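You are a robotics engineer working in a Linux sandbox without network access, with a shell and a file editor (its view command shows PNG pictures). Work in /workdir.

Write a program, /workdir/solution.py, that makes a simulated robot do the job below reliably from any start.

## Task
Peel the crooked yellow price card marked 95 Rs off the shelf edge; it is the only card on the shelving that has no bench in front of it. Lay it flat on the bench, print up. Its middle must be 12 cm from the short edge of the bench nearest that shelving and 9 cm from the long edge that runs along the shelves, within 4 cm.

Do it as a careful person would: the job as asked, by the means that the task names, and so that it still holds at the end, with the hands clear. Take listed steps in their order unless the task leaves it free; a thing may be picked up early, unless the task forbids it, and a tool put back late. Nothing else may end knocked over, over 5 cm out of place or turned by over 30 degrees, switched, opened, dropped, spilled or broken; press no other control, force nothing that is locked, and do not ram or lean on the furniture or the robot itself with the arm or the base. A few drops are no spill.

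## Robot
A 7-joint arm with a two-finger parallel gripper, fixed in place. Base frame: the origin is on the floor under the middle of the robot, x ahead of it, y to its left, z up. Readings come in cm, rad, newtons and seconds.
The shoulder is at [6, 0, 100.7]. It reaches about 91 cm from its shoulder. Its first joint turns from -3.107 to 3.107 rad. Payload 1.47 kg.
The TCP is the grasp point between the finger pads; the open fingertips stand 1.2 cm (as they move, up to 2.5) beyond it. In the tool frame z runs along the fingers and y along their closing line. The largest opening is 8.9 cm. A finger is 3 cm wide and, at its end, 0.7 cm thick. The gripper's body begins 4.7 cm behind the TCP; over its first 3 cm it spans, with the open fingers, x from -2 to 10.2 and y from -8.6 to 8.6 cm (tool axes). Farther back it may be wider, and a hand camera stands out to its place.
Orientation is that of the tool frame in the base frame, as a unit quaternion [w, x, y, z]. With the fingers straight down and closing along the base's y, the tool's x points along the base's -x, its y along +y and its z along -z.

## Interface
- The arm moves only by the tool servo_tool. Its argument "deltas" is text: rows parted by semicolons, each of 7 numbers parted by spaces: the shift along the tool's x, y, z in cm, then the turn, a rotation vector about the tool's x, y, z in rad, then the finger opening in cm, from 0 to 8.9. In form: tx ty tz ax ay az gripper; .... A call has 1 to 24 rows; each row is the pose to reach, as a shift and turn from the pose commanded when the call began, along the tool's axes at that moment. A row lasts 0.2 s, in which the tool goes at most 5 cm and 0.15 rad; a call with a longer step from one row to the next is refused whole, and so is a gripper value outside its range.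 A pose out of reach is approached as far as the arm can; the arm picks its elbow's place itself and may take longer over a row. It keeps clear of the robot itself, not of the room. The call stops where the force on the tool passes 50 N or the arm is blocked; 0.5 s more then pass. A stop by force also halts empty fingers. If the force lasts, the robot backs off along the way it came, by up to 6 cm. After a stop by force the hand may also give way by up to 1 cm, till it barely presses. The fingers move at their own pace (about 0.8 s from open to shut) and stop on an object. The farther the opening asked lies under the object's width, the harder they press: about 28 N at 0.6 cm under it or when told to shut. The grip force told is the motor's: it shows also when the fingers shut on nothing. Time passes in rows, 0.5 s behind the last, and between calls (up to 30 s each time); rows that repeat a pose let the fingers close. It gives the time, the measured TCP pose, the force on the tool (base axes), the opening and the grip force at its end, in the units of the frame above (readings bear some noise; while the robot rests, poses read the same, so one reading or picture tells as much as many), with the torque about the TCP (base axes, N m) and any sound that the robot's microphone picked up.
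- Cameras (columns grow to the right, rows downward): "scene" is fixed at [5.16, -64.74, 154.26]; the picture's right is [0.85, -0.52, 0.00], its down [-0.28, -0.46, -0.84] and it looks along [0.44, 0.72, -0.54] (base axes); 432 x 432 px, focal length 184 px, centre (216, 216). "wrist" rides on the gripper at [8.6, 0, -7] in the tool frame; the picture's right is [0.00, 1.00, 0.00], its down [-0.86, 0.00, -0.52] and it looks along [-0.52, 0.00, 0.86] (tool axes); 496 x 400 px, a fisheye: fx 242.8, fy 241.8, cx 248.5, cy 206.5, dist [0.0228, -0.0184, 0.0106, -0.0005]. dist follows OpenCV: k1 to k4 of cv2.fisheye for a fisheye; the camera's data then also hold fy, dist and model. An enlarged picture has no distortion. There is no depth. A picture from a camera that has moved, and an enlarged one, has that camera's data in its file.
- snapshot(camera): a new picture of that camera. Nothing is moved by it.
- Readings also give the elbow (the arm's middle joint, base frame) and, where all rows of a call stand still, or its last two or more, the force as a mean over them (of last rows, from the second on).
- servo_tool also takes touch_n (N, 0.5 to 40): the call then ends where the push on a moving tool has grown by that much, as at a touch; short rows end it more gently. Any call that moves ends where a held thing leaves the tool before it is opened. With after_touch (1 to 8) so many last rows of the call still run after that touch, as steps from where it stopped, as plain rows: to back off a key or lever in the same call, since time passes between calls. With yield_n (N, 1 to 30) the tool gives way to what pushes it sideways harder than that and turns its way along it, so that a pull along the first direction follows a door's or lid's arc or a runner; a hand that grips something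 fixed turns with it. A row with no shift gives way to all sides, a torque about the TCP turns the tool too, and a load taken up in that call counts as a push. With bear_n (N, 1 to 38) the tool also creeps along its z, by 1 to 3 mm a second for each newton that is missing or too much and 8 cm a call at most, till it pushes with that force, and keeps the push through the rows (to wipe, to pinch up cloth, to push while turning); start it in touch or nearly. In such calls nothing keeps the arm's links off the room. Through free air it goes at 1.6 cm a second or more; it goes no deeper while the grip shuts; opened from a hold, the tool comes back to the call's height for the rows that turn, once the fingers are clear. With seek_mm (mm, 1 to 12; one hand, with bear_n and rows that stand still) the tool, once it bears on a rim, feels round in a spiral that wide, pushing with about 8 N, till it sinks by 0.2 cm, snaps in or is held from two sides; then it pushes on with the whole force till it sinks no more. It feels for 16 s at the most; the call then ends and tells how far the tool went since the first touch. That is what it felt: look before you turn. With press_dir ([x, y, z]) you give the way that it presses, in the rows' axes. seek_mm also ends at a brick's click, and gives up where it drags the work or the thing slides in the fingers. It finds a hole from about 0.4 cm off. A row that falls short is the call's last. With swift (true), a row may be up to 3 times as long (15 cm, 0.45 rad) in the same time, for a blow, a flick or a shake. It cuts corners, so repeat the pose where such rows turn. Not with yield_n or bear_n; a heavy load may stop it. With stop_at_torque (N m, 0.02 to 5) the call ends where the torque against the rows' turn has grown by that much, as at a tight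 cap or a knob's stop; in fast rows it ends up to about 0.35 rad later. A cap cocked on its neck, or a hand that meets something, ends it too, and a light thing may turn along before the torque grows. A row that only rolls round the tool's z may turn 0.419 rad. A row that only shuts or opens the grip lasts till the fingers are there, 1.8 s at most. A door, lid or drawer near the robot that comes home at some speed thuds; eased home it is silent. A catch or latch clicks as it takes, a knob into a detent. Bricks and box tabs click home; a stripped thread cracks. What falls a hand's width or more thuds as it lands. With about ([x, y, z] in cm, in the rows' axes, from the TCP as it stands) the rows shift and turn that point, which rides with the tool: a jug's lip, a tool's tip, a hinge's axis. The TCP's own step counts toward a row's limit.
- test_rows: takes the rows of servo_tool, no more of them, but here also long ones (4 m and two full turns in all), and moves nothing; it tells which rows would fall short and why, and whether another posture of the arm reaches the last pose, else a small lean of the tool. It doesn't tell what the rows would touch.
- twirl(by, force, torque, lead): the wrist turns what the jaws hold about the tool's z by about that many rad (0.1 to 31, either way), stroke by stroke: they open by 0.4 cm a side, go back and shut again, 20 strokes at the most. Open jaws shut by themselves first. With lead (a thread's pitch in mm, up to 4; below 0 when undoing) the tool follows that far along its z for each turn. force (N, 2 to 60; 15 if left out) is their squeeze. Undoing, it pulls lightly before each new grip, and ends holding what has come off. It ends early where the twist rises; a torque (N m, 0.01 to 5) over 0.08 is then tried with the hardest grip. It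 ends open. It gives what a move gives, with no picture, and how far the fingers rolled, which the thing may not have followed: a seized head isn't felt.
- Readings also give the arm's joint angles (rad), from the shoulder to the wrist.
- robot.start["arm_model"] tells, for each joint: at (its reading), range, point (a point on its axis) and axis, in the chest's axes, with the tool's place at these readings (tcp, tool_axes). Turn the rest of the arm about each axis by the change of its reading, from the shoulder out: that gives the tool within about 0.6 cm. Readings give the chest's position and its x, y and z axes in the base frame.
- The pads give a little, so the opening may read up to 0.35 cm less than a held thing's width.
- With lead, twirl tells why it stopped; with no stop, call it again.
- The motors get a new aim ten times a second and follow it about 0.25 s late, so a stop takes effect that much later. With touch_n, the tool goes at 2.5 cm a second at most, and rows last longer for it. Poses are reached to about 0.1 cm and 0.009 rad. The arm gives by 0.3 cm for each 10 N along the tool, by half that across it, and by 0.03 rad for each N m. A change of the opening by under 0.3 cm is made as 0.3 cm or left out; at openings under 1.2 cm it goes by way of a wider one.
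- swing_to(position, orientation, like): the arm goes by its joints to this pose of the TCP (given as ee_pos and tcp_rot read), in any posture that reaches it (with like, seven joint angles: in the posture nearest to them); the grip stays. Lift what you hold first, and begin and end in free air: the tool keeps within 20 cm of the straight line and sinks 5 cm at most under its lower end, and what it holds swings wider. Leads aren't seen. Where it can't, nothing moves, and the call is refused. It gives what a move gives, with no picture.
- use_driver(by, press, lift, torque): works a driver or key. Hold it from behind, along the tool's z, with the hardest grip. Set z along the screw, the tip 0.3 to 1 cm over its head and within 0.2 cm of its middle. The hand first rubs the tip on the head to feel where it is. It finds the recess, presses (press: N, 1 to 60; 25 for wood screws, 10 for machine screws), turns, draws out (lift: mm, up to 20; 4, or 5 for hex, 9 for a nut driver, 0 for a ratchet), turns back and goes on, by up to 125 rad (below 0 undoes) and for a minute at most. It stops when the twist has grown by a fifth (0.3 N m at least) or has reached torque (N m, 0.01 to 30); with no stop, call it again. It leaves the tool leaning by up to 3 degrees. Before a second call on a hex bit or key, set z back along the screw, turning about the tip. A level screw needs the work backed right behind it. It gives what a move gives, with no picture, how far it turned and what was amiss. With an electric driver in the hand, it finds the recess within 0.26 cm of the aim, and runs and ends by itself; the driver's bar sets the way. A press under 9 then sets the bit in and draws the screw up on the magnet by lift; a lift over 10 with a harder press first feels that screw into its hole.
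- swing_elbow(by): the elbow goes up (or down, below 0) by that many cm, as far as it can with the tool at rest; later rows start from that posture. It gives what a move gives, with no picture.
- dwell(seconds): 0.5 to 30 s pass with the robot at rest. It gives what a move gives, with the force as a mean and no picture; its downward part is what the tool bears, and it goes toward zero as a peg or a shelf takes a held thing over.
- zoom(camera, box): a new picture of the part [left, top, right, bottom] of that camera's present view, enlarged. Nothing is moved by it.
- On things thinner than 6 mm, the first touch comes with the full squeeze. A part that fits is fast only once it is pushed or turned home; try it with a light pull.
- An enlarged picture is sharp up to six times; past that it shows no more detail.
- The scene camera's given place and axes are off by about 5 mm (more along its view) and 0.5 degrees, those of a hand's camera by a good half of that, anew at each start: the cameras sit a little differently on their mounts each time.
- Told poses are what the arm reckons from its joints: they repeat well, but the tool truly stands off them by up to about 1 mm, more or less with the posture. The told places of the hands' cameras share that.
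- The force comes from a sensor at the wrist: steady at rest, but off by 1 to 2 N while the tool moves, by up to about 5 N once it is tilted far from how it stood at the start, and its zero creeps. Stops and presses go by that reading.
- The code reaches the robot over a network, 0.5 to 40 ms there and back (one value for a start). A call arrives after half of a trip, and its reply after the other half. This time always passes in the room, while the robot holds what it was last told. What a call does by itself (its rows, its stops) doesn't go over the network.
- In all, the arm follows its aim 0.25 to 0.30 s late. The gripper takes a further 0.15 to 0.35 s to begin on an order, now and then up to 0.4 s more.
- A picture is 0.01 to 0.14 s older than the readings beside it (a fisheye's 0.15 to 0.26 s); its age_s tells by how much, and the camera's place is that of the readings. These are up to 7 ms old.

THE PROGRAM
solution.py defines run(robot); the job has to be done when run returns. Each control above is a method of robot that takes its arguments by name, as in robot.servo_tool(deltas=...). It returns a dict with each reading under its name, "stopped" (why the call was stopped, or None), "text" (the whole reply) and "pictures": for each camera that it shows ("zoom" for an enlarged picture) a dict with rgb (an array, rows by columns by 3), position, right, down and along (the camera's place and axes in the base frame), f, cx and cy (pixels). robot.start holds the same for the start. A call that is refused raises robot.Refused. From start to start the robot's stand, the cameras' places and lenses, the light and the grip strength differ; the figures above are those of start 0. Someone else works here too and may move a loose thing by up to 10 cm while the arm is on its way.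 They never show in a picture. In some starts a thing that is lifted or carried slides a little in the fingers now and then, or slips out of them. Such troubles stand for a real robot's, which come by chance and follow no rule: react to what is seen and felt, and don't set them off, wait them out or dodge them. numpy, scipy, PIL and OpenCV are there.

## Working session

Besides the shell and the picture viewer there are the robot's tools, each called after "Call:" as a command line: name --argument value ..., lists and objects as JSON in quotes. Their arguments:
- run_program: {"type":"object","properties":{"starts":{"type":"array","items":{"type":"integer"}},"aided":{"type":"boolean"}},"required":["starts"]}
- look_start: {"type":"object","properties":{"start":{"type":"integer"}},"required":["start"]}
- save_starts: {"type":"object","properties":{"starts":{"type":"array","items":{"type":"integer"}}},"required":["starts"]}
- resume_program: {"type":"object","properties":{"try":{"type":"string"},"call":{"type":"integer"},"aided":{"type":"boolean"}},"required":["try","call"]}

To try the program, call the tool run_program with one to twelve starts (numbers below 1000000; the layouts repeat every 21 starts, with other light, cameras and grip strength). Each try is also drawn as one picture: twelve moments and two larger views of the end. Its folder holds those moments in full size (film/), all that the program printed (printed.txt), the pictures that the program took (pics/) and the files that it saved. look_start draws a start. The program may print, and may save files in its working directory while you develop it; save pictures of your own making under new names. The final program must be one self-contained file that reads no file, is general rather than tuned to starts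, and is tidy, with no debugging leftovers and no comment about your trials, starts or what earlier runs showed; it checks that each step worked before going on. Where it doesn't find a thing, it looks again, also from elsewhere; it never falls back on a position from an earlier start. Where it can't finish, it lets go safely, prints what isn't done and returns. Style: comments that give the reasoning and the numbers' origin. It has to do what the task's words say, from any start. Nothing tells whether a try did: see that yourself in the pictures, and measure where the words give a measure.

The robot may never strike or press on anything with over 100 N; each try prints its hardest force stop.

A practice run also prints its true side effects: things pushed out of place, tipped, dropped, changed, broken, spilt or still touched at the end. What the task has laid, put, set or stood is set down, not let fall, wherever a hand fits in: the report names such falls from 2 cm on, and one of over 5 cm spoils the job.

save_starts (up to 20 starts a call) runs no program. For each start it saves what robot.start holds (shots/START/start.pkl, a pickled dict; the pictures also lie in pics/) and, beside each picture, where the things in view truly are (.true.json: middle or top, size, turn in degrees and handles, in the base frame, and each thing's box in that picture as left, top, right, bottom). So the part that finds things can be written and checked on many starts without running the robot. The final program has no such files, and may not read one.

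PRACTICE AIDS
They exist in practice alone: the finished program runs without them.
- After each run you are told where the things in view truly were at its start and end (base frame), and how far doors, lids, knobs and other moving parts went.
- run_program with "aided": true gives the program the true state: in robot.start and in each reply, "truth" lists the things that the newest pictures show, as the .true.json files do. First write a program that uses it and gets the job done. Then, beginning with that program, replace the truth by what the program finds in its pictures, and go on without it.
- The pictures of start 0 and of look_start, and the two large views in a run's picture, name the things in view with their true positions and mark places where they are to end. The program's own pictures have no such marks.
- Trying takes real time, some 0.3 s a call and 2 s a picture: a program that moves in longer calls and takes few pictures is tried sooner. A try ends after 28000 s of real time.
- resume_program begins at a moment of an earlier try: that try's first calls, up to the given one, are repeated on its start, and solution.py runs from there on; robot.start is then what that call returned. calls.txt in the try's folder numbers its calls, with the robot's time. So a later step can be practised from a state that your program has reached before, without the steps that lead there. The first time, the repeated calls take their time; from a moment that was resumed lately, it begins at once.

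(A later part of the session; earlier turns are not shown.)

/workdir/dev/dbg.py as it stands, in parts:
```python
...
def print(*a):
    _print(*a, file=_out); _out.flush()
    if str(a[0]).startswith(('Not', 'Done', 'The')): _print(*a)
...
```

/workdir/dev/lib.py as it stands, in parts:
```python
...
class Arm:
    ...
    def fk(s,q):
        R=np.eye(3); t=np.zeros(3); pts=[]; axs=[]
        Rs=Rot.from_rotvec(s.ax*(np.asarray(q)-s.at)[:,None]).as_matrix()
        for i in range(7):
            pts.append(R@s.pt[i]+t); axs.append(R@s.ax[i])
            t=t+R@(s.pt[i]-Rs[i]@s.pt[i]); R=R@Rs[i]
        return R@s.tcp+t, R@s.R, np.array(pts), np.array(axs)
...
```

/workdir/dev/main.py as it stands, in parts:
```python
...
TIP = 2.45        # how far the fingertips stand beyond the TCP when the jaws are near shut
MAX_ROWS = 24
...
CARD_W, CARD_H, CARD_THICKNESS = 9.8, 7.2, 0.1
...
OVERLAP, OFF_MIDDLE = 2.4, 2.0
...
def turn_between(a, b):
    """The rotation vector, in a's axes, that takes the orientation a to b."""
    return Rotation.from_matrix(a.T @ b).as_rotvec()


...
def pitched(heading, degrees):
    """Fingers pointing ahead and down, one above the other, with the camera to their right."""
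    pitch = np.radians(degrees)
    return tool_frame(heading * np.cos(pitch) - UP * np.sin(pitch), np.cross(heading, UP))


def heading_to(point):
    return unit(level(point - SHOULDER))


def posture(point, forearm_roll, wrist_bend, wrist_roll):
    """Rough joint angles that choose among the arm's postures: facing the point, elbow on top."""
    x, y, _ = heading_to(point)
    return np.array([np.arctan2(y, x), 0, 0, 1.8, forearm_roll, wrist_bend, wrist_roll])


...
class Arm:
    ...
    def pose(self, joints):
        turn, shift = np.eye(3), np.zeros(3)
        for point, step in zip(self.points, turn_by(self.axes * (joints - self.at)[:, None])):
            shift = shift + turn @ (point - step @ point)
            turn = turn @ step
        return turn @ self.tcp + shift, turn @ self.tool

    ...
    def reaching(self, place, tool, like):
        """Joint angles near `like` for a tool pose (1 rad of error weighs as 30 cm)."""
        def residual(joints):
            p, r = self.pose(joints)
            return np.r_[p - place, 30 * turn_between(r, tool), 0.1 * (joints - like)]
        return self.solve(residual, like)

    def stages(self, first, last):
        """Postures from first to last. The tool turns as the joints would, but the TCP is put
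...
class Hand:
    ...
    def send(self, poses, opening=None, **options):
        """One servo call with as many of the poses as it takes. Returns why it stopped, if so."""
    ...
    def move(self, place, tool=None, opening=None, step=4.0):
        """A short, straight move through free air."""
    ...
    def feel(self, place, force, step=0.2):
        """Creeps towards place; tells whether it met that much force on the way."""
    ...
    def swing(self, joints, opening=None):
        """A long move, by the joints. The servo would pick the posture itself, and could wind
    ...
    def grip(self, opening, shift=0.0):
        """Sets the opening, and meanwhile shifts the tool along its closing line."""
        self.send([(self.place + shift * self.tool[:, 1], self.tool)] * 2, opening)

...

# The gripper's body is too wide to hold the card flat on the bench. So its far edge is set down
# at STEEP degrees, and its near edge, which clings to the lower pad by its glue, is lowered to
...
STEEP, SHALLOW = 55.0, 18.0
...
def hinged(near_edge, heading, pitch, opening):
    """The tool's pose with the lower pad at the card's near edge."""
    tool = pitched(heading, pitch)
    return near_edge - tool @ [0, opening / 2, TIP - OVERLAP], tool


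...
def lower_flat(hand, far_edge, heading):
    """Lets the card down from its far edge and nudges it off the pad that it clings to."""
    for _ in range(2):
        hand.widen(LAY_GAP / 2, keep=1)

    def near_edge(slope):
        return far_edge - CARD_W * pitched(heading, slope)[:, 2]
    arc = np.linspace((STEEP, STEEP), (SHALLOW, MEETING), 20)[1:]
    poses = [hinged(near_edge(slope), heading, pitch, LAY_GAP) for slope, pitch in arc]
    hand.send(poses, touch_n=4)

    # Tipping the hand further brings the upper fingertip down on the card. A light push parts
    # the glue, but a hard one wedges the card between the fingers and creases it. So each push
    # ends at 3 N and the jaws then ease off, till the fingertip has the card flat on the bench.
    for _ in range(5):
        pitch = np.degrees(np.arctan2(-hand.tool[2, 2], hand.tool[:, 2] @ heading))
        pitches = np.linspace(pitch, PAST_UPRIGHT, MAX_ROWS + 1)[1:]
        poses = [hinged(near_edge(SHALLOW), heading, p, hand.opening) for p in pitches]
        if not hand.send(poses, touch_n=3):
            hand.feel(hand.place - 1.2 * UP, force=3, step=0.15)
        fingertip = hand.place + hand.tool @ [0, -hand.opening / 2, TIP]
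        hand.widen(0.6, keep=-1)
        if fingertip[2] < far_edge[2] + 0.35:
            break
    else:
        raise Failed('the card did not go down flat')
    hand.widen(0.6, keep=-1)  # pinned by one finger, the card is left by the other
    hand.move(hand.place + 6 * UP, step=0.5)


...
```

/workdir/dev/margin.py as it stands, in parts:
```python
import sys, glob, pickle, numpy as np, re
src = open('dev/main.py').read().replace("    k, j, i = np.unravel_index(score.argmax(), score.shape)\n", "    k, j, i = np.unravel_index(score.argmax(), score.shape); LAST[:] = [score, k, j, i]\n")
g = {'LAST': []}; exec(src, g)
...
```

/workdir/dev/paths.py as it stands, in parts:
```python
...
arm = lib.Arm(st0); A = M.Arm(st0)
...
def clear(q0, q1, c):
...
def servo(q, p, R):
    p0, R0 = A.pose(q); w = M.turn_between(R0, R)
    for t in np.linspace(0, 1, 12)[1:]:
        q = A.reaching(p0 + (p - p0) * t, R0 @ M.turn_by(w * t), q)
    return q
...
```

```bash
cd /workdir; cat dev/paths.py; python3 dev/dry.py; python3 - <<'EOF'
import pickle
s=pickle.load(open('/workdir/shots/1/start.pkl','rb')); print(s['arm_model']['range'])
EOF
```

```text
import sys, glob, pickle, json, numpy as np
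sys.path.insert(0, 'dev')
import lib, main as M
np.set_printoptions(precision=2, suppress=True, linewidth=200)
st0 = pickle.load(open('shots/0/start.pkl', 'rb'))
arm = lib.Arm(st0); A = M.Arm(st0)
n = M.unit([1, 1, 0]); u = M.unit([1, -1, 0])
def clear(q0, q1, c):
    bot = c + [-14.9, -45.1, 0]; out = np.full(5, 99.0); p0 = arm.fk(q0)[0]; p1 = arm.fk(q1)[0]; dev = 0; zmin = 999
    S = [q0, *A.stages(q0, q1)]
    for qq in [a + (b - a) * t for a, b in zip(S, S[1:]) for t in np.linspace(0, 1, 11)]:
        p, R, P, _ = arm.fk(qq)
        pts = np.vstack([np.linspace(P[3], P[5], 12), np.linspace(P[5], P[6], 4), np.linspace(P[6], p - R[:, 2] * 14, 4)])
        hand = p + np.array([[11, 0, -7], [11, 0, -14], [-7, 3, -15], [-7, -3, -15], [0, 8.6, -7], [0, -8.6, -7], [0, 5, 1.5], [0, -5, 1.5]]) @ R.T
        db = lambda x: np.hypot(np.linalg.norm(x[:, :2] - bot[:2], axis=1), np.maximum(0, x[:, 2] - 104)).min()
        out[:4] = np.minimum(out[:4], [((c - pts) @ n).min(), ((c - hand) @ n).min(), db(pts), db(hand)])
        d = p1 - p0; s = np.clip((p - p0) @ d / (d @ d + 1e-9), 0, 1); dev = max(dev, np.linalg.norm(p - p0 - s * d)); zmin = min(zmin, p[2])
    return 'armshelf %5.1f handshelf %5.1f armbottle %5.1f handbottle %5.1f dev %4.1f sink %4.1f' % (*out[:4], dev, min(p0[2], p1[2]) - zmin) + ' n%d maxstep %.1f' % (len(S) - 1, np.abs(np.diff(S, axis=0)).max())
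def servo(q, p, R):
    p0, R0 = A.pose(q); w = M.turn_between(R0, R)
    for t in np.linspace(0, 1, 12)[1:]:
        q = A.reaching(p0 + (p - p0) * t, R0 @ M.turn_by(w * t), q)
    return q
if __name__ == '__main__':
    survey = np.array([0.28, -0.69, -0.21, 1.83, -0.06, 1.21, -2.8])
    for s in sorted(int(p.split('/')[1]) for p in glob.glob('shots/*/start.pkl')):
        d = pickle.load(open(f'shots/{s}/start.pkl', 'rb'))
        T = [t for f in glob.glob(f'shots/{s}/**/*.true.json', recursive=True) for t in (lambda j: j if isinstance(j, list) else j.get('things', j.get('truth', [])))(json.load(open(f)))]
        cs = [t['centre'] for t in T if t['name'] == 'price card' and t['centre'][1] > 20]
        c = np.array(cs[0]) if cs else np.array([57, 27.8, 125.3])
        q = np.array(d['joint angles']); p, R = A.pose(q); q = servo(q, M.level(p) + 120 * M.UP, R)
        print('%2d %4.1f' % (s, c[0]), np.round(p[:2]), q[[0, 2, 6]], clear(q, survey, c))
[ 57.   27.8 125.3]
surv0    [ 0.28 -0.69 -0.21  1.83 -0.06  1.21 -2.8 ] armshelf  15.5 handshelf   8.6 armbottle  44.4 handbottle  30.7 dev  3.3 sink  0.0 n1 maxstep 0.5 
bench    [ 0.13 -0.86 -0.08  2.26  0.24  1.27 -1.6 ] armshelf  36.5 handshelf  24.9 armbottle  35.4 handbottle  26.2 dev  0.1 sink  0.0 n2 maxstep 0.6 
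bench    [-0.09 -0.42 -0.07  1.99  0.43  1.32 -1.48] armshelf  32.0 handshelf  20.1 armbottle  29.6 handbottle  24.5 dev  0.6 sink  0.0 n1 maxstep 0.4 
bench    [-0.54 -0.34 -0.12  2.    0.76  1.46 -1.34] armshelf  32.0 handshelf  20.1 armbottle  23.1 handbottle  14.2 dev  0.6 sink  0.1 n1 maxstep 0.4 
above    [-0.04  0.09  0.01  1.61 -0.    1.44 -2.39] armshelf  21.4 handshelf  12.8 armbottle  22.5 handbottle  14.0 dev  0.4 sink  0.0 n2 maxstep 0.5  err 0.00 0.000
view     [ 0.8  -0.72 -0.12  2.06 -0.38  0.87 -2.8 ] armshelf  19.0 handshelf   9.7 armbottle  27.7 handbottle  16.2 dev  4.0 sink  0.0 n1 maxstep 0.8 
view     [ 0.83 -0.69  0.01  2.27 -1.06  0.74 -1.75] armshelf  23.1 handshelf   8.1 armbottle  47.5 handbottle  42.4 dev  0.2 sink  0.0 n2 maxstep 0.5 
standoff [ 0.9   0.18  0.29  2.15 -1.75  2.21 -0.97] armshelf  12.0 handshelf   3.4 armbottle  47.4 handbottle  40.4 dev  1.5 sink  0.0 n2 maxstep 0.9  err 0.00 0.000
pinch    [ 0.83  0.44  0.2   1.72 -1.97  2.06 -1.13] armshelf  -0.0 handshelf  -8.6 armbottle  45.0 handbottle  40.8 dev  0.5 sink  0.0 n1 maxstep 0.4  err 0.00 0.000
peel     [ 0.81 -0.14  0.23  2.42 -1.93  1.86 -0.9 ] armshelf  -0.0 handshelf  -8.6 armbottle  45.0 handbottle  37.2 dev  1.3 sink  0.0 n1 maxstep 0.7  err 0.00 0.000
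   card-shelf 10.2
carry    [-0.04 -0.2  -0.11  2.03  0.11  0.71  1.35] armshelf  12.6 handshelf   3.3 armbottle  25.3 handbottle  16.0 dev  2.5 sink  0.6 n3 maxstep 0.9  err 0.00 0.000
   card-shelf 6.2
carry    [-0.04  0.09  0.01  2.15  0.06  0.29  1.48] armshelf  20.0 handshelf  10.7 armbottle  19.6 handbottle  15.9 dev  0.9 sink  0.0 n1 maxstep 0.4  err 0.00 0.000
set      [-0.06  0.28  0.05  2.23  0.11  0.02  1.44] armshelf  19.7 handshelf  10.4 armbottle  17.0 handbottle  16.7 dev  0.3 sink  0.0 n1 maxstep 0.3  err 0.00 0.000
left     [-0.01  0.48 -0.02  1.61  0.01  1.14  1.53] armshelf  15.3 handshelf   8.2 armbottle  17.0 handbottle  16.7 dev  0.4 sink  0.3 n2 maxstep 0.6 
check    [-0.01  0.11 -0.02  1.77  0.01  1.17  1.53] armshelf  15.3 handshelf   8.2 armbottle  21.7 handbottle  18.0 dev  0.5 sink  0.0 n1 maxstep 0.4  err 0.00 0.000
check    [-0.02  0.31 -0.01  1.78  0.01  0.97  1.53] armshelf  17.1 handshelf  10.1 armbottle  22.6 handbottle  18.0 dev  0.2 sink  0.0 n1 maxstep 0.2  err 0.00 0.000
check    [ 0.05 -0.02  0.04  1.7  -0.01  1.37  1.66] armshelf  16.9 handshelf   9.9 armbottle  22.6 handbottle  19.8 dev  1.0 sink  0.0 n1 maxstep 0.4  err 0.00 0.000
[ 64.1  34.8 125.3]
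surv0    [ 0.28 -0.69 -0.21  1.83 -0.06  1.21 -2.8 ] armshelf  25.5 handshelf  18.5 armbottle  44.0 handbottle  28.6 dev  3.3 sink  0.0 n1 maxstep 0.5 
bench    [ 0.27 -0.53 -0.04  2.04  0.21  1.18 -1.59] armshelf  35.5 handshelf  24.4 armbottle  35.5 handbottle  24.8 dev  0.3 sink  0.0 n2 maxstep 0.6 
bench    [ 0.04 -0.15 -0.04  1.74  0.42  1.28 -1.46] armshelf  31.4 handshelf  20.3 armbottle  29.7 handbottle  23.9 dev  0.5 sink  0.0 n1 maxstep 0.4 
bench    [-0.34 -0.19 -0.09  1.89  0.79  1.34 -1.35] armshelf  31.4 handshelf  20.3 armbottle  22.9 handbottle  14.9 dev  0.5 sink  0.1 n1 maxstep 0.4 
above    [ 0.07  0.37  0.01  1.23 -0.    1.54 -2.28] armshelf  22.0 handshelf  13.4 armbottle  22.6 handbottle  13.2 dev  0.2 sink  0.0 n2 maxstep 0.5  err 0.00 0.000
view     [ 0.74 -0.4  -0.07  1.86 -0.38  0.76 -2.8 ] armshelf  19.8 handshelf  10.4 armbottle  27.2 handbottle  15.6 dev  4.0 sink  0.0 n1 maxstep 0.8 
view     [ 0.8  -0.34  0.02  1.99 -1.13  0.7  -1.69] armshelf  22.9 handshelf   7.9 armbottle  48.8 handbottle  42.3 dev  0.2 sink  0.0 n2 maxstep 0.6 
standoff [ 0.91  0.45  0.22  1.78 -1.9   2.16 -1.09] armshelf  12.0 handshelf   3.4 armbottle  46.5 handbottle  40.7 dev  1.5 sink  0.0 n2 maxstep 0.9  err 0.00 0.000
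pinch    [ 0.87  0.8   0.14  1.18 -2.07  1.94 -1.31] armshelf  -0.0 handshelf  -8.6 armbottle  42.8 handbottle  40.8 dev  0.5 sink  0.0 n1 maxstep 0.6  err 0.00 0.000
peel     [ 0.8   0.17  0.19  2.08 -2.02  1.84 -0.95] armshelf  -0.0 handshelf  -8.6 armbottle  42.8 handbottle  37.2 dev  0.3 sink  0.0 n2 maxstep 0.5  err 0.00 0.000
   card-shelf 10.2
carry    [ 0.02  0.03 -0.05  1.78  0.12  0.73  1.37] armshelf  13.3 handshelf   4.0 armbottle  25.0 handbottle  15.4 dev  2.5 sink  0.6 n3 maxstep 0.9  err 0.00 0.000
   card-shelf 6.2
carry    [0.06 0.33 0.02 1.84 0.03 0.37 1.51] armshelf  20.5 handshelf  10.3 armbottle  17.7 handbottle  15.2 dev  0.8 sink  0.0 n1 maxstep 0.4  err 0.00 0.000
set      [0.05 0.48 0.03 1.92 0.04 0.13 1.5 ] armshelf  20.2 handshelf  10.1 armbottle  14.1 handbottle  17.8 dev  0.3 sink  0.0 n1 maxstep 0.2  err 0.00 0.000
left     [ 0.09  0.77 -0.    1.14 -0.    1.32  1.55] armshelf  15.2 handshelf   8.5 armbottle  14.1 handbottle  17.8 dev  0.4 sink  0.3 n2 maxstep 0.6 
check    [ 0.08  0.39 -0.01  1.41  0.01  1.26  1.53] armshelf  15.2 handshelf   8.5 armbottle  18.4 handbottle  16.9 dev  0.5 sink  0.0 n1 maxstep 0.4  err 0.00 0.000
check    [ 0.08  0.57 -0.    1.38  0.01  1.1   1.54] armshelf  17.3 handshelf  10.1 armbottle  20.2 handbottle  16.9 dev  0.2 sink  0.0 n1 maxstep 0.2  err 0.00 0.000
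check    [ 0.17  0.26  0.02  1.36 -0.01  1.44  1.65] armshelf  17.3 handshelf  10.1 armbottle  20.2 handbottle  19.0 dev  0.9 sink  0.0 n1 maxstep 0.3  err 0.00 0.000
[[-3.05433, 3.05433], [-2.02458, 2.05949], [-3.05433, 3.05433], [-0.05236, 3.15905], [-3.05433, 3.05433], [-1.65806, 3.10669], [-3.05433, 3.05433]]
```

View /workdir/runs/040_start101/film.png

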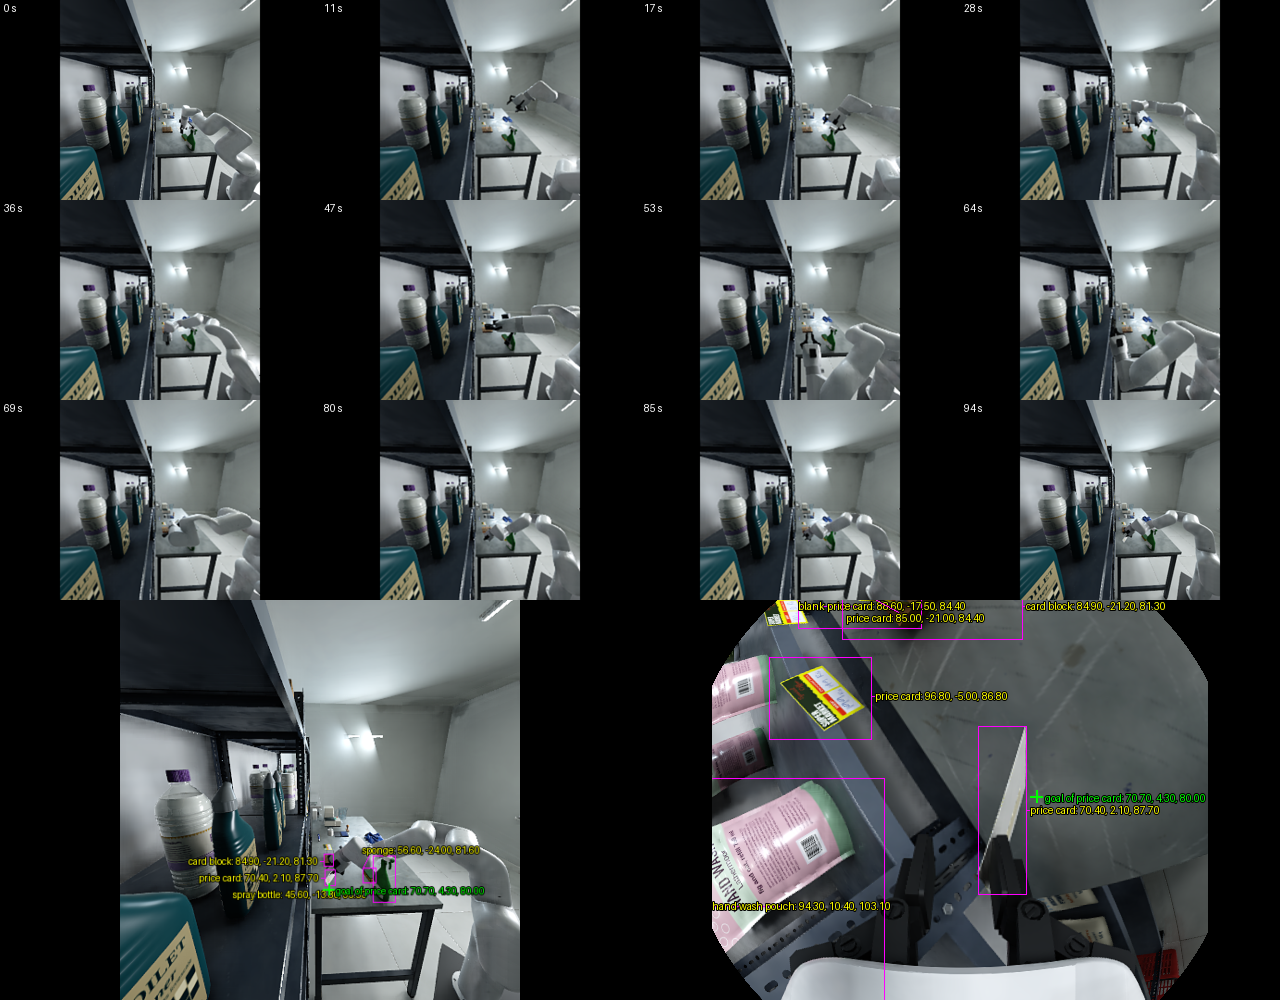

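```bash
cd /workdir; cat > dev/dry3.py <<'EOF'
import sys; sys.path.insert(0, 'dev')
from paths import *
UP = M.UP
def go(name, q, q1, c, tgt=None):
    err = '' if tgt is None else ' err %.2f %.3f' % (np.linalg.norm(A.pose(q1)[0] - tgt[0]), np.linalg.norm(M.turn_between(A.pose(q1)[1], tgt[1])))
    print('%-8s' % name, q1, clear(q, q1, c), err, 'elbow', arm.fk(q1)[2][3].round(0)); return q1
for c, q0 in (([57, 27.8, 125.3], [0.76, -0.3, 0.3, 2.56, -1.88, 1.81, -0.91]), ([64.1, 34.8, 125.3], [0.85, 0.1, 0.18, 2.2, -1.98, 1.86, -0.93])):
  c = np.array(c); goal = c + [10.2, -27.1, -45.3]
  for ang in (-45, -30):
    print(c, ang); q = np.array(q0)
    h = np.array([np.cos(np.radians(ang)), np.sin(np.radians(ang)), 0]); far = goal + 4.4 * h + 2 * np.cross(h, UP); t = M.pitched(h, 27); p = far - 9.85 * t[:, 2] + .2 * UP
    for st in (p + 28 * UP - 6 * n, p + 10 * UP):
        q1 = A.reaching(st, t, M.posture(st, -1.5, 1.0, 2.6))
        S = [q, *A.stages(q, q1)]
        print('   card-shelf', min((c - (lambda P: P[0] + P[1] @ [a, 0, 10])(A.pose(x + (y - x) * s))) @ n for x, y in zip(S, S[1:]) for s in np.linspace(0, 1, 10) for a in (-5.6, 1.6)).round(1))
        q = go('carry', q, q1, c, (st, t))
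    q = go('set', q, servo(q, p, t), c, (p, t))
    ne = far - 9.8 * M.pitched(h, 18)[:, 2]
    for pitch in (45, 69, 95):
        p, t = M.hinged(ne, h, pitch, 3); q = go('p%d' % pitch, q, servo(q, p, t), c, (p, t))
    for off in ((-8, 2, 22), (-4, 2, 13), (-12, -4, 30)):
        hh = M.heading_to(goal)
        p = goal + np.array(off) @ [hh, np.cross(hh, UP), UP]; t = M.pitched(hh, 85); q = go('check', q, A.reaching(p, t, M.posture(goal, 0, 1, np.pi / 2)), c, (p, t))
EOF
python3 dev/dry3.py
```

```text
[ 57.   27.8 125.3] -45
   card-shelf 14.2
carry    [-1.11 -0.68  1.08  2.28 -0.45  0.45  2.8 ] armshelf  17.1 handshelf   6.3 armbottle  29.5 handbottle  17.4 dev  0.4 sink  0.0 n5 maxstep 0.8  err 0.00 0.000 elbow [  3.  17. 125.]
   card-shelf 8.3
carry    [ 1.61  1.06 -1.47  2.3   0.07  0.18  2.8 ] armshelf  12.1 handshelf   4.9 armbottle  25.4 handbottle  13.2 dev  4.7 sink  4.7 n4 maxstep 0.9  err 0.00 0.000 elbow [ 10.  26. 115.]
set      [ 1.51  1.26 -1.25  2.28  0.33  0.07  2.8 ] armshelf  13.4 handshelf   6.4 armbottle  30.5 handbottle  18.3 dev  0.6 sink  0.0 n1 maxstep 0.3  err 0.00 0.000 elbow [ 13.  28. 108.]
p45      [ 1.33  0.88 -1.16  2.22  0.26  0.18  2.59] armshelf  13.9 handshelf   6.9 armbottle  28.9 handbottle  17.9 dev  0.6 sink  0.5 n1 maxstep 0.4  err 0.00 0.000 elbow [ 16.  22. 118.]
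p69      [ 0.96  0.59 -0.91  2.03  0.31  0.52  2.29] armshelf  13.9 handshelf   6.9 armbottle  26.6 handbottle  17.4 dev  1.3 sink  1.2 n1 maxstep 0.4  err 0.00 0.000 elbow [ 20.  13. 123.]
p95      [ 0.55  0.65 -0.67  1.67  0.52  1.06  2.04] armshelf  13.8 handshelf   6.8 armbottle  23.8 handbottle  17.4 dev  0.6 sink  0.4 n1 maxstep 0.5  err 0.00 0.000 elbow [ 26.   8. 121.]
check    [-0.01  0.11 -0.02  1.77  0.01  1.17  1.53] armshelf  14.0 handshelf   7.0 armbottle  22.8 handbottle  17.0 dev  0.5 sink  0.0 n1 maxstep 0.7  err 0.00 0.000 elbow [ 15.  -0. 129.]
check    [-0.02  0.31 -0.01  1.78  0.01  0.97  1.53] armshelf  17.1 handshelf  10.1 armbottle  22.6 handbottle  18.0 dev  0.2 sink  0.0 n1 maxstep 0.2  err 0.00 0.000 elbow [ 20.  -0. 127.]
check    [ 0.05 -0.02  0.04  1.7  -0.01  1.37  1.66] armshelf  16.9 handshelf   9.9 armbottle  22.6 handbottle  19.8 dev  1.0 sink  0.0 n1 maxstep 0.4  err 0.00 0.000 elbow [ 11.   0. 130.]
[ 57.   27.8 125.3] -30
   card-shelf 13.3
carry    [-0.82 -0.52  0.71  2.4  -0.79  0.2   2.8 ] armshelf  19.2 handshelf   7.9 armbottle  25.9 handbottle  15.1 dev  0.5 sink  0.0 n5 maxstep 0.9  err 0.00 0.000 elbow [  1.  10. 128.]
   card-shelf 7.3
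carry    [ 1.55  0.91 -1.51  2.47 -0.2  -0.23  2.8 ] armshelf  17.3 handshelf  10.3 armbottle  22.4 handbottle  11.2 dev  8.2 sink  8.0 n3 maxstep 1.0  err 0.00 0.000 elbow [ 12.  23. 118.]
set      [ 1.39  1.13 -1.21  2.44  0.08 -0.39  2.8 ] armshelf  17.6 handshelf  10.8 armbottle  24.0 handbottle  15.3 dev  0.7 sink -0.0 n1 maxstep 0.3  err 0.00 0.000 elbow [ 16.  26. 112.]
p45      [ 1.17  0.69 -1.1   2.36 -0.17 -0.14  2.63] armshelf  17.5 handshelf  10.3 armbottle  22.5 handbottle  15.2 dev  1.0 sink  1.0 n1 maxstep 0.4  err 0.00 0.000 elbow [ 18.  17. 122.]
p69      [ 0.6   0.41 -0.56  2.12 -0.    0.38  2.21] armshelf  16.1 handshelf   8.7 armbottle  22.1 handbottle  14.9 dev  2.3 sink  2.1 n1 maxstep 0.6  err 0.00 0.000 elbow [ 21.   7. 126.]
p95      [ 0.3   0.58 -0.36  1.68  0.28  1.01  1.92] armshelf  14.4 handshelf   6.9 armbottle  21.8 handbottle  15.7 dev  1.1 sink  0.2 n1 maxstep 0.6  err 0.00 0.000 elbow [ 26.   4. 123.]
check    [-0.01  0.11 -0.02  1.77  0.01  1.17  1.53] armshelf  14.4 handshelf   6.9 armbottle  21.8 handbottle  17.9 dev  0.8 sink  0.0 n1 maxstep 0.5  err 0.00 0.000 elbow [ 15.  -0. 129.]
check    [-0.02  0.31 -0.01  1.78  0.01  0.97  1.53] armshelf  17.1 handshelf  10.1 armbottle  22.6 handbottle  18.0 dev  0.2 sink  0.0 n1 maxstep 0.2  err 0.00 0.000 elbow [ 20.  -0. 127.]
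check    [ 0.05 -0.02  0.04  1.7  -0.01  1.37  1.66] armshelf  16.9 handshelf   9.9 armbottle  22.6 handbottle  19.8 dev  1.0 sink  0.0 n1 maxstep 0.4  err 0.00 0.000 elbow [ 11.   0. 130.]
[ 64.1  34.8 125.3] -45
   card-shelf 12.7
carry    [ 1.68  0.71 -1.68  1.95 -0.31  0.59  2.8 ] armshelf  13.5 handshelf   3.8 armbottle  29.5 handbottle  17.4 dev  1.7 sink  1.0 n5 maxstep 1.0  err 0.00 0.000 elbow [  9.  19. 123.]
   card-shelf 8.2
carry    [ 1.44  1.16 -1.38  1.92  0.15  0.41  2.8 ] armshelf  13.9 handshelf   6.9 armbottle  29.5 handbottle  17.4 dev  2.4 sink  0.0 n1 maxstep 0.5  err 0.00 0.000 elbow [ 15.  26. 111.]
set      [ 1.41  1.39 -1.27  1.9   0.39  0.33  2.8 ] armshelf  13.6 handshelf   6.6 armbottle  30.5 handbottle  18.3 dev  0.5 sink  0.0 n1 maxstep 0.2  err 0.00 0.000 elbow [ 16.  28. 104.]
p45      [ 1.24  1.08 -1.13  1.83  0.4   0.43  2.57] armshelf  14.0 handshelf   7.0 armbottle  29.0 handbottle  17.9 dev  0.5 sink  0.4 n1 maxstep 0.3  err 0.00 0.000 elbow [ 19.  24. 113.]
p69      [ 0.92  0.87 -0.9   1.63  0.48  0.75  2.32] armshelf  13.9 handshelf   6.9 armbottle  25.9 handbottle  17.4 dev  1.0 sink  1.0 n1 maxstep 0.3  err 0.00 0.000 elbow [ 24.  17. 117.]
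p95      [ 0.52  0.93 -0.68  1.22  0.63  1.26  2.17] armshelf  13.5 handshelf   6.5 armbottle  20.7 handbottle  17.5 dev  0.6 sink  0.6 n1 maxstep 0.5  err 0.00 0.000 elbow [ 30.  10. 115.]
check    [ 0.08  0.39 -0.01  1.41  0.01  1.26  1.53] armshelf  14.0 handshelf   7.0 armbottle  19.7 handbottle  16.6 dev  0.7 sink  0.0 n1 maxstep 0.7  err 0.00 0.000 elbow [ 22.   1. 126.]
check    [ 0.08  0.57 -0.    1.38  0.01  1.1   1.54] armshelf  17.3 handshelf  10.1 armbottle  20.2 handbottle  16.9 dev  0.2 sink  0.0 n1 maxstep 0.2  err 0.00 0.000 elbow [ 26.   2. 122.]
check    [ 0.17  0.26  0.02  1.36 -0.01  1.44  1.65] armshelf  17.3 handshelf  10.1 armbottle  20.2 handbottle  19.0 dev  0.9 sink  0.0 n1 maxstep 0.3  err 0.00 0.000 elbow [ 18.   2. 128.]
[ 64.1  34.8 125.3] -30
   card-shelf 12.7
carry    [-1.28 -0.49  1.28  2.13 -0.61  0.29  2.8 ] armshelf  18.4 handshelf   7.1 armbottle  25.9 handbottle  15.1 dev  0.2 sink  0.0 n5 maxstep 0.8  err 0.00 0.000 elbow [  7.  13. 127.]
   card-shelf 7.3
carry    [ 1.42  0.97 -1.35  2.13 -0.11 -0.01  2.8 ] armshelf  18.2 handshelf  11.4 armbottle  20.2 handbottle  10.8 dev  7.4 sink  7.0 n3 maxstep 1.8  err 0.00 0.000 elbow [ 15.  24. 116.]
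set      [ 1.34  1.2  -1.18  2.11  0.13 -0.13  2.8 ] armshelf  17.8 handshelf  10.9 armbottle  24.0 handbottle  15.3 dev  0.6 sink  0.0 n1 maxstep 0.2  err 0.00 0.000 elbow [ 17.  26. 109.]
p45      [ 1.08  0.82 -0.96  2.02 -0.01  0.08  2.58] armshelf  17.5 handshelf  10.3 armbottle  22.8 handbottle  15.0 dev  1.3 sink  1.1 n1 maxstep 0.4  err 0.00 0.000 elbow [ 21.  19. 119.]
p69      [ 0.65  0.65 -0.55  1.75  0.14  0.55  2.22] armshelf  16.1 handshelf   8.7 armbottle  21.5 handbottle  15.1 dev  1.4 sink  1.3 n1 maxstep 0.5  err 0.00 0.000 elbow [ 25.  11. 121.]
p95      [ 0.32  0.85 -0.35  1.22  0.33  1.2   2.03] armshelf  14.4 handshelf   6.9 armbottle  18.8 handbottle  15.7 dev  0.7 sink  0.3 n1 maxstep 0.6  err 0.00 0.000 elbow [ 31.   6. 116.]
check    [ 0.08  0.39 -0.01  1.41  0.01  1.26  1.53] armshelf  14.4 handshelf   6.9 armbottle  18.8 handbottle  16.9 dev  0.6 sink  0.0 n1 maxstep 0.5  err 0.00 0.000 elbow [ 22.   1. 126.]
check    [ 0.08  0.57 -0.    1.38  0.01  1.1   1.54] armshelf  17.3 handshelf  10.1 armbottle  20.2 handbottle  16.9 dev  0.2 sink  0.0 n1 maxstep 0.2  err 0.00 0.000 elbow [ 26.   2. 122.]
check    [ 0.17  0.26  0.02  1.36 -0.01  1.44  1.65] armshelf  17.3 handshelf  10.1 armbottle  20.2 handbottle  19.0 dev  0.9 sink  0.0 n1 maxstep 0.3  err 0.00 0.000 elbow [ 18.   2. 128.]
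```

```bash
cd /workdir; sed -i 's/for ang in (-45, -30):/for ang in (None,):/; s/h = np.array(\[np.cos(np.radians(ang)).*; far/h = M.heading_to(goal + 2 * np.cross(M.heading_to(goal), UP)); far/; s/M.posture(st, -1.5, 1.0, 2.6)/M.posture(far, 0, 0, np.pi \/ 2)/; s/p + 28 \* UP - 6 \* n/p + 28 * UP - 8 * n/' dev/dry3.py; python3 dev/dry3.py
```

```text
[ 57.   27.8 125.3] None
   card-shelf 12.6
carry    [ 0.24 -0.43 -0.37  2.56 -0.01 -0.1   1.41] armshelf  19.6 handshelf  10.1 armbottle  18.6 handbottle  12.4 dev  3.4 sink  0.0 n3 maxstep 1.2  err 0.00 0.000 elbow [ -1.  -4. 129.]
   card-shelf 6.2
carry    [-0.02  0.22 -0.    2.54 -0.   -0.72  1.57] armshelf  25.1 handshelf  13.9 armbottle  15.6 handbottle   9.1 dev  1.7 sink  0.0 n1 maxstep 0.7  err 0.00 0.000 elbow [ 18.  -0. 128.]
set      [-0.02  0.57 -0.    2.47 -0.   -1.    1.57] armshelf  24.8 handshelf  13.6 armbottle  16.5 handbottle   9.6 dev  0.4 sink  0.0 n1 maxstep 0.4  err 0.00 0.000 elbow [ 26.  -0. 122.]
p45      [-0.02  0.38 -0.    2.42 -0.   -0.45  1.57] armshelf  22.9 handshelf  12.9 armbottle  16.5 handbottle   9.6 dev  0.3 sink  0.0 n1 maxstep 0.6  err 0.00 0.000 elbow [ 22.  -0. 126.]
p69      [-0.02  0.34  0.    2.15 -0.    0.28  1.57] armshelf  19.3 handshelf  12.0 armbottle  16.5 handbottle  12.2 dev  0.7 sink  0.4 n1 maxstep 0.7  err 0.00 0.000 elbow [ 21.  -0. 127.]
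p95      [-0.02  0.57  0.    1.64 -0.    1.02  1.57] armshelf  14.9 handshelf   7.7 armbottle  16.9 handbottle  17.1 dev  0.7 sink  0.3 n1 maxstep 0.7  err 0.00 0.000 elbow [ 26.  -0. 123.]
check    [-0.01  0.11 -0.02  1.77  0.01  1.17  1.53] armshelf  14.9 handshelf   7.7 armbottle  19.5 handbottle  18.0 dev  0.9 sink  0.0 n1 maxstep 0.5  err 0.00 0.000 elbow [ 15.  -0. 129.]
check    [-0.02  0.31 -0.01  1.78  0.01  0.97  1.53] armshelf  17.1 handshelf  10.1 armbottle  22.6 handbottle  18.0 dev  0.2 sink  0.0 n1 maxstep 0.2  err 0.00 0.000 elbow [ 20.  -0. 127.]
check    [ 0.05 -0.02  0.04  1.7  -0.01  1.37  1.66] armshelf  16.9 handshelf   9.9 armbottle  22.6 handbottle  19.8 dev  1.0 sink  0.0 n1 maxstep 0.4  err 0.00 0.000 elbow [ 11.   0. 130.]
[ 64.1  34.8 125.3] None
   card-shelf 12.6
carry    [ 0.66 -0.2  -0.64  2.34  0.06 -0.13  1.38] armshelf  18.8 handshelf   8.9 armbottle  17.4 handbottle  11.3 dev  3.2 sink -0.0 n3 maxstep 1.2  err 0.00 0.000 elbow [  7.  -4. 130.]
   card-shelf 6.2
carry    [ 0.08  0.39 -0.    2.26 -0.   -0.61  1.57] armshelf  26.1 handshelf  13.8 armbottle  13.6 handbottle   9.8 dev  1.9 sink  0.0 n1 maxstep 0.6  err 0.00 0.000 elbow [ 22.   1. 126.]
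set      [ 0.08  0.68 -0.    2.2  -0.   -0.84  1.57] armshelf  25.9 handshelf  13.6 armbottle  13.9 handbottle  10.1 dev  0.3 sink  0.0 n1 maxstep 0.3  err 0.00 0.000 elbow [ 28.   2. 120.]
p45      [ 0.08  0.54  0.    2.13 -0.   -0.31  1.57] armshelf  23.8 handshelf  12.7 armbottle  13.8 handbottle  10.1 dev  0.3 sink  0.0 n1 maxstep 0.5  err 0.00 0.000 elbow [ 25.   2. 123.]
p69      [ 0.08  0.55  0.    1.82 -0.    0.41  1.57] armshelf  19.8 handshelf  11.6 armbottle  13.8 handbottle  13.0 dev  0.7 sink  0.4 n1 maxstep 0.7  err 0.00 0.000 elbow [ 26.   2. 123.]
p95      [ 0.08  0.86  0.    1.16 -0.    1.21  1.57] armshelf  14.9 handshelf   8.1 armbottle  14.3 handbottle  18.2 dev  1.0 sink  0.3 n1 maxstep 0.8  err 0.00 0.000 elbow [ 32.   2. 116.]
check    [ 0.08  0.39 -0.01  1.41  0.01  1.26  1.53] armshelf  14.9 handshelf   8.1 armbottle  16.0 handbottle  16.9 dev  0.9 sink  0.0 n1 maxstep 0.5  err 0.00 0.000 elbow [ 22.   1. 126.]
check    [ 0.08  0.57 -0.    1.38  0.01  1.1   1.54] armshelf  17.3 handshelf  10.1 armbottle  20.2 handbottle  16.9 dev  0.2 sink  0.0 n1 maxstep 0.2  err 0.00 0.000 elbow [ 26.   2. 122.]
check    [ 0.17  0.26  0.02  1.36 -0.01  1.44  1.65] armshelf  17.3 handshelf  10.1 armbottle  20.2 handbottle  19.0 dev  0.9 sink  0.0 n1 maxstep 0.3  err 0.00 0.000 elbow [ 18.   2. 128.]
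```

```bash
cd /workdir; cp dev/main.py dev/main_v3.py; python3 - <<'EOF'
s=open('dev/main.py').read()
a=s.index("# The gripper's body is too wide to hold the card flat")
b=s.index("    # Tipping the hand further brings")
new='''# The gripper's body is too wide to hold the card flat on the bench: GRIPPED degrees leave it
# about 1 cm of room. Opening the jaws to LAY_GAP then lowers the card's near edge, on the lower
# pad, by another 9 degrees. At that slope the fingers can stand up, 0.5 cm over the bench.
GRIPPED, RESTING = 27.0, 18.0
LAY_GAP = 3.0
# The upper fingertip meets the card where the fingers are steeper than it by
# atan(LAY_GAP / OVERLAP), 51 degrees. Just past upright it is the lower of the two tips.
MEETING, PAST_UPRIGHT = RESTING + 51.0, 95.0


def hinged(near_edge, heading, pitch, opening):
    """The tool's pose with the lower pad at the card's near edge."""
    tool = pitched(heading, pitch)
    return near_edge - tool @ [0, opening / 2, TIP - OVERLAP], tool


def set_on_edge(hand, far_edge, heading, inward):
    """Carries the card to the bench and sets its far edge down, print uppermost."""
    tool = pitched(heading, GRIPPED)
    place = far_edge - (TIP - OVERLAP + CARD_W) * tool[:, 2] + 0.15 * UP
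    # The wrist rolls through more than half a turn; do that high up, away from the shelves and
    # with the fingers well down, which keeps the wrist above whatever stands on the bench.
    like = posture(far_edge, 0, 0, np.pi / 2)
    hand.swing(hand.arm.reaching(place + 28 * UP - 7 * inward, pitched(heading, 55), like))
    hand.swing(hand.arm.reaching(place + 10 * UP, tool, like))
    hand.move(place + 2.5 * UP, tool, step=2)
    # A card that has shifted in the fingers touches early; stop there, so as not to bend it.
    hand.feel(place, force=2)


def lower_flat(hand, far_edge, heading):
    """Lets the card down from its far edge and nudges it off the pad, to which it may stick."""
    hand.grip(LAY_GAP)
    near_edge = far_edge - CARD_W * pitched(heading, RESTING)[:, 2]
    pitches = np.linspace(GRIPPED, MEETING, MAX_ROWS + 1)[1:]
    hand.send([hinged(near_edge, heading, p, LAY_GAP) for p in pitches], touch_n=4)

'''
s=s[:a]+new+s[b:]
s=s.replace("hinged(near_edge(SHALLOW), heading, p, hand.opening)","hinged(near_edge, heading, p, hand.opening)")
open('dev/main.py','w').write(s)
EOF
cat dev/main.py dev/dbg.py > solution.py; grep -h -o "spray bottle\"[^}]*}" shots/1/pics/*.true.json | head -2;  python3 -c "
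import json,glob
for f in glob.glob('shots/1/**/*.true.json',recursive=True):
    j=json.load(open(f)); j=j if isinstance(j,list) else j.get('things')
    print([t for t in j if 'spray' in t['name']])"
```

```text
spray bottle", "centre": [49.1, -10.2, 93.5], "size": [11.1, 5.8, 27.0], "yaw": -25.0, "tilt": 0, "foot_top_z": [80.0, 107.0], "box": [221, 178, 236, 218]}
spray bottle", "centre": [49.1, -10.2, 93.5], "size": [11.1, 5.8, 27.0], "yaw": -25.0, "tilt": 0, "foot_top_z": [80.0, 107.0], "box": [122, 175, 198, 282]}
[{'name': 'spray bottle', 'centre': [49.1, -10.2, 93.5], 'size': [11.1, 5.8, 27.0], 'yaw': -25.0, 'tilt': 0, 'foot_top_z': [80.0, 107.0], 'box': [122, 175, 198, 282]}]
[{'name': 'spray bottle', 'centre': [49.1, -10.2, 93.5], 'size': [11.1, 5.8, 27.0], 'yaw': -25.0, 'tilt': 0, 'foot_top_z': [80.0, 107.0], 'box': [221, 178, 236, 218]}]
```

Call:
run_program --starts '[210,101,1005]' --aided true

```text
start 210: the program ran to its end; ended at 106 s after 75 calls; force stops 0; side effects: none; picture: runs/041_start210/film.png
truly, at the start (base frame, cm): price card middle [57.0, 27.8, 125.3], turned -45.0 degrees; pricing bench top top [97.6, -50.9, 80.0], turned -45.0 degrees; spray bottle trigger middle [38.8, -15.8, 102.5], turned to -0.0 degrees (shut 0.0, open 20.0); spray bottle middle [42.1, -17.3, 93.5], turned -25.0 degrees; sponge middle [53.0, -27.6, 81.6]; hand wash pouch middle [90.7, 6.9, 103.1], turned -43.0 degrees; blank price card middle [85.0, -21.0, 84.4], turned -45.0 degrees; card block middle [81.3, -24.7, 81.3], turned -45.0 degrees; price card middle [88.7, -3.9, 125.5], turned -45.0 degrees; price card middle [93.3, -8.5, 86.8], turned -45.0 degrees
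truly, at the end (base frame, cm): price card middle [67.2, 0.8, 80.0], turned -1.0 degrees; pricing bench top top [97.6, -50.9, 80.0], turned -45.0 degrees; spray bottle middle [42.1, -17.3, 93.5], turned -25.0 degrees; hand wash pouch middle [90.7, 6.9, 103.1], turned -43.0 degrees; sponge middle [53.0, -27.6, 81.6]; price card middle [81.5, -24.5, 84.4], turned -45.0 degrees; blank price card middle [85.0, -21.0, 84.4], turned -45.0 degrees; price card middle [78.0, -28.1, 84.4], turned -45.0 degrees; price card middle [88.7, -3.9, 125.5], turned -45.0 degrees; price card middle [93.3, -8.5, 86.8], turned -45.0 degrees; card block middle [81.3, -24.7, 81.3], turned -45.0 degrees
truly, parts that move: spray bottle trigger turns from 0 (shut) to 20 (open) degrees: -0 at the start, -0 to -0 on the way, -0 at the end
Done: the card lies flat and print up, 0.1 cm from its place.

start 101: the program ran to its end; ended at 104 s after 72 calls; force stops 0; side effects: none; picture: runs/041_start101/film.png
truly, at the start (base frame, cm): price card middle [60.5, 31.3, 125.3], turned -45.0 degrees; pricing bench top top [101.1, -47.3, 80.0], turned -45.0 degrees; spray bottle trigger middle [42.3, -12.2, 102.5], turned to -0.0 degrees (shut 0.0, open 20.0); spray bottle middle [45.6, -13.8, 93.5], turned -25.0 degrees; sponge middle [56.6, -24.0, 81.6]; price card middle [81.5, -24.5, 84.4], turned -45.0 degrees; price card middle [85.0, -21.0, 84.4], turned -45.0 degrees; card block middle [84.9, -21.2, 81.3], turned -45.0 degrees; blank price card middle [88.6, -17.5, 84.4], turned -45.0 degrees; stock card middle [72.1, -38.2, 80.0], turned -45.0 degrees
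truly, at the end (base frame, cm): price card middle [72.1, 3.6, 80.0], turned 2.0 degrees; spray bottle middle [45.6, -13.8, 93.5], turned -25.0 degrees; hand wash pouch middle [94.3, 10.4, 103.1], turned -43.0 degrees; sponge middle [56.6, -24.0, 81.6]; price card middle [85.0, -21.0, 84.4], turned -45.0 degrees; blank price card middle [88.6, -17.5, 84.4], turned -45.0 degrees; price card middle [81.5, -24.5, 84.4], turned -45.0 degrees; price card middle [96.8, -5.0, 86.8], turned -45.0 degrees; card block middle [84.9, -21.2, 81.3], turned -45.0 degrees
truly, parts that move: spray bottle trigger turns from 0 (shut) to 20 (open) degrees: -0 at the start, -0 to -0 on the way, -0 at the end
Done: the card lies flat and print up, 1.1 cm from its place.

start 1005: the program ran to its end; ended at 102 s after 69 calls; force stops 0; side effects: none; picture: runs/041_start1005/film.png
truly, at the start (base frame, cm): price card middle [64.1, 34.8, 125.3], turned -45.0 degrees; pricing bench top top [104.7, -43.8, 80.0], turned -45.0 degrees; toilet cleaner bottle middle [63.8, 50.7, 100.0], turned -35.0 degrees; nozzle cap middle [62.6, 51.5, 110.8], turned -35.0 degrees; bath cleaner bottle middle [40.8, 71.0, 100.0], turned -48.0 degrees; nozzle cap middle [39.8, 72.0, 110.8], turned -48.0 degrees; bath cleaner bottle middle [52.0, 75.9, 100.0], turned -37.0 degrees; nozzle cap middle [50.9, 76.7, 110.8], turned -37.0 degrees
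truly, at the end (base frame, cm): price card middle [73.8, 7.0, 80.0], turned 5.0 degrees; spray bottle trigger middle [45.8, -8.7, 102.5], turned to -0.0 degrees (shut 0.0, open 20.0); spray bottle middle [49.1, -10.2, 93.5], turned -25.0 degrees; sponge middle [60.1, -20.5, 81.6]; hand wash pouch middle [97.8, 14.0, 103.1], turned -43.0 degrees; price card middle [88.6, -17.5, 84.4], turned -45.0 degrees; price card middle [85.0, -21.0, 84.4], turned -45.0 degrees; blank price card middle [92.1, -13.9, 84.4], turned -45.0 degrees; card block middle [88.4, -17.6, 81.3], turned -45.0 degrees; price card middle [95.8, 3.2, 125.5], turned -45.0 degrees; price card middle [100.4, -1.4, 86.8], turned -45.0 degrees
truly, parts that move: spray bottle trigger turns from 0 (shut) to 20 (open) degrees: -0 at the start, -0 to -0 on the way, -0 at the end
Done: the card lies flat and print up, 0.3 cm from its place.
```

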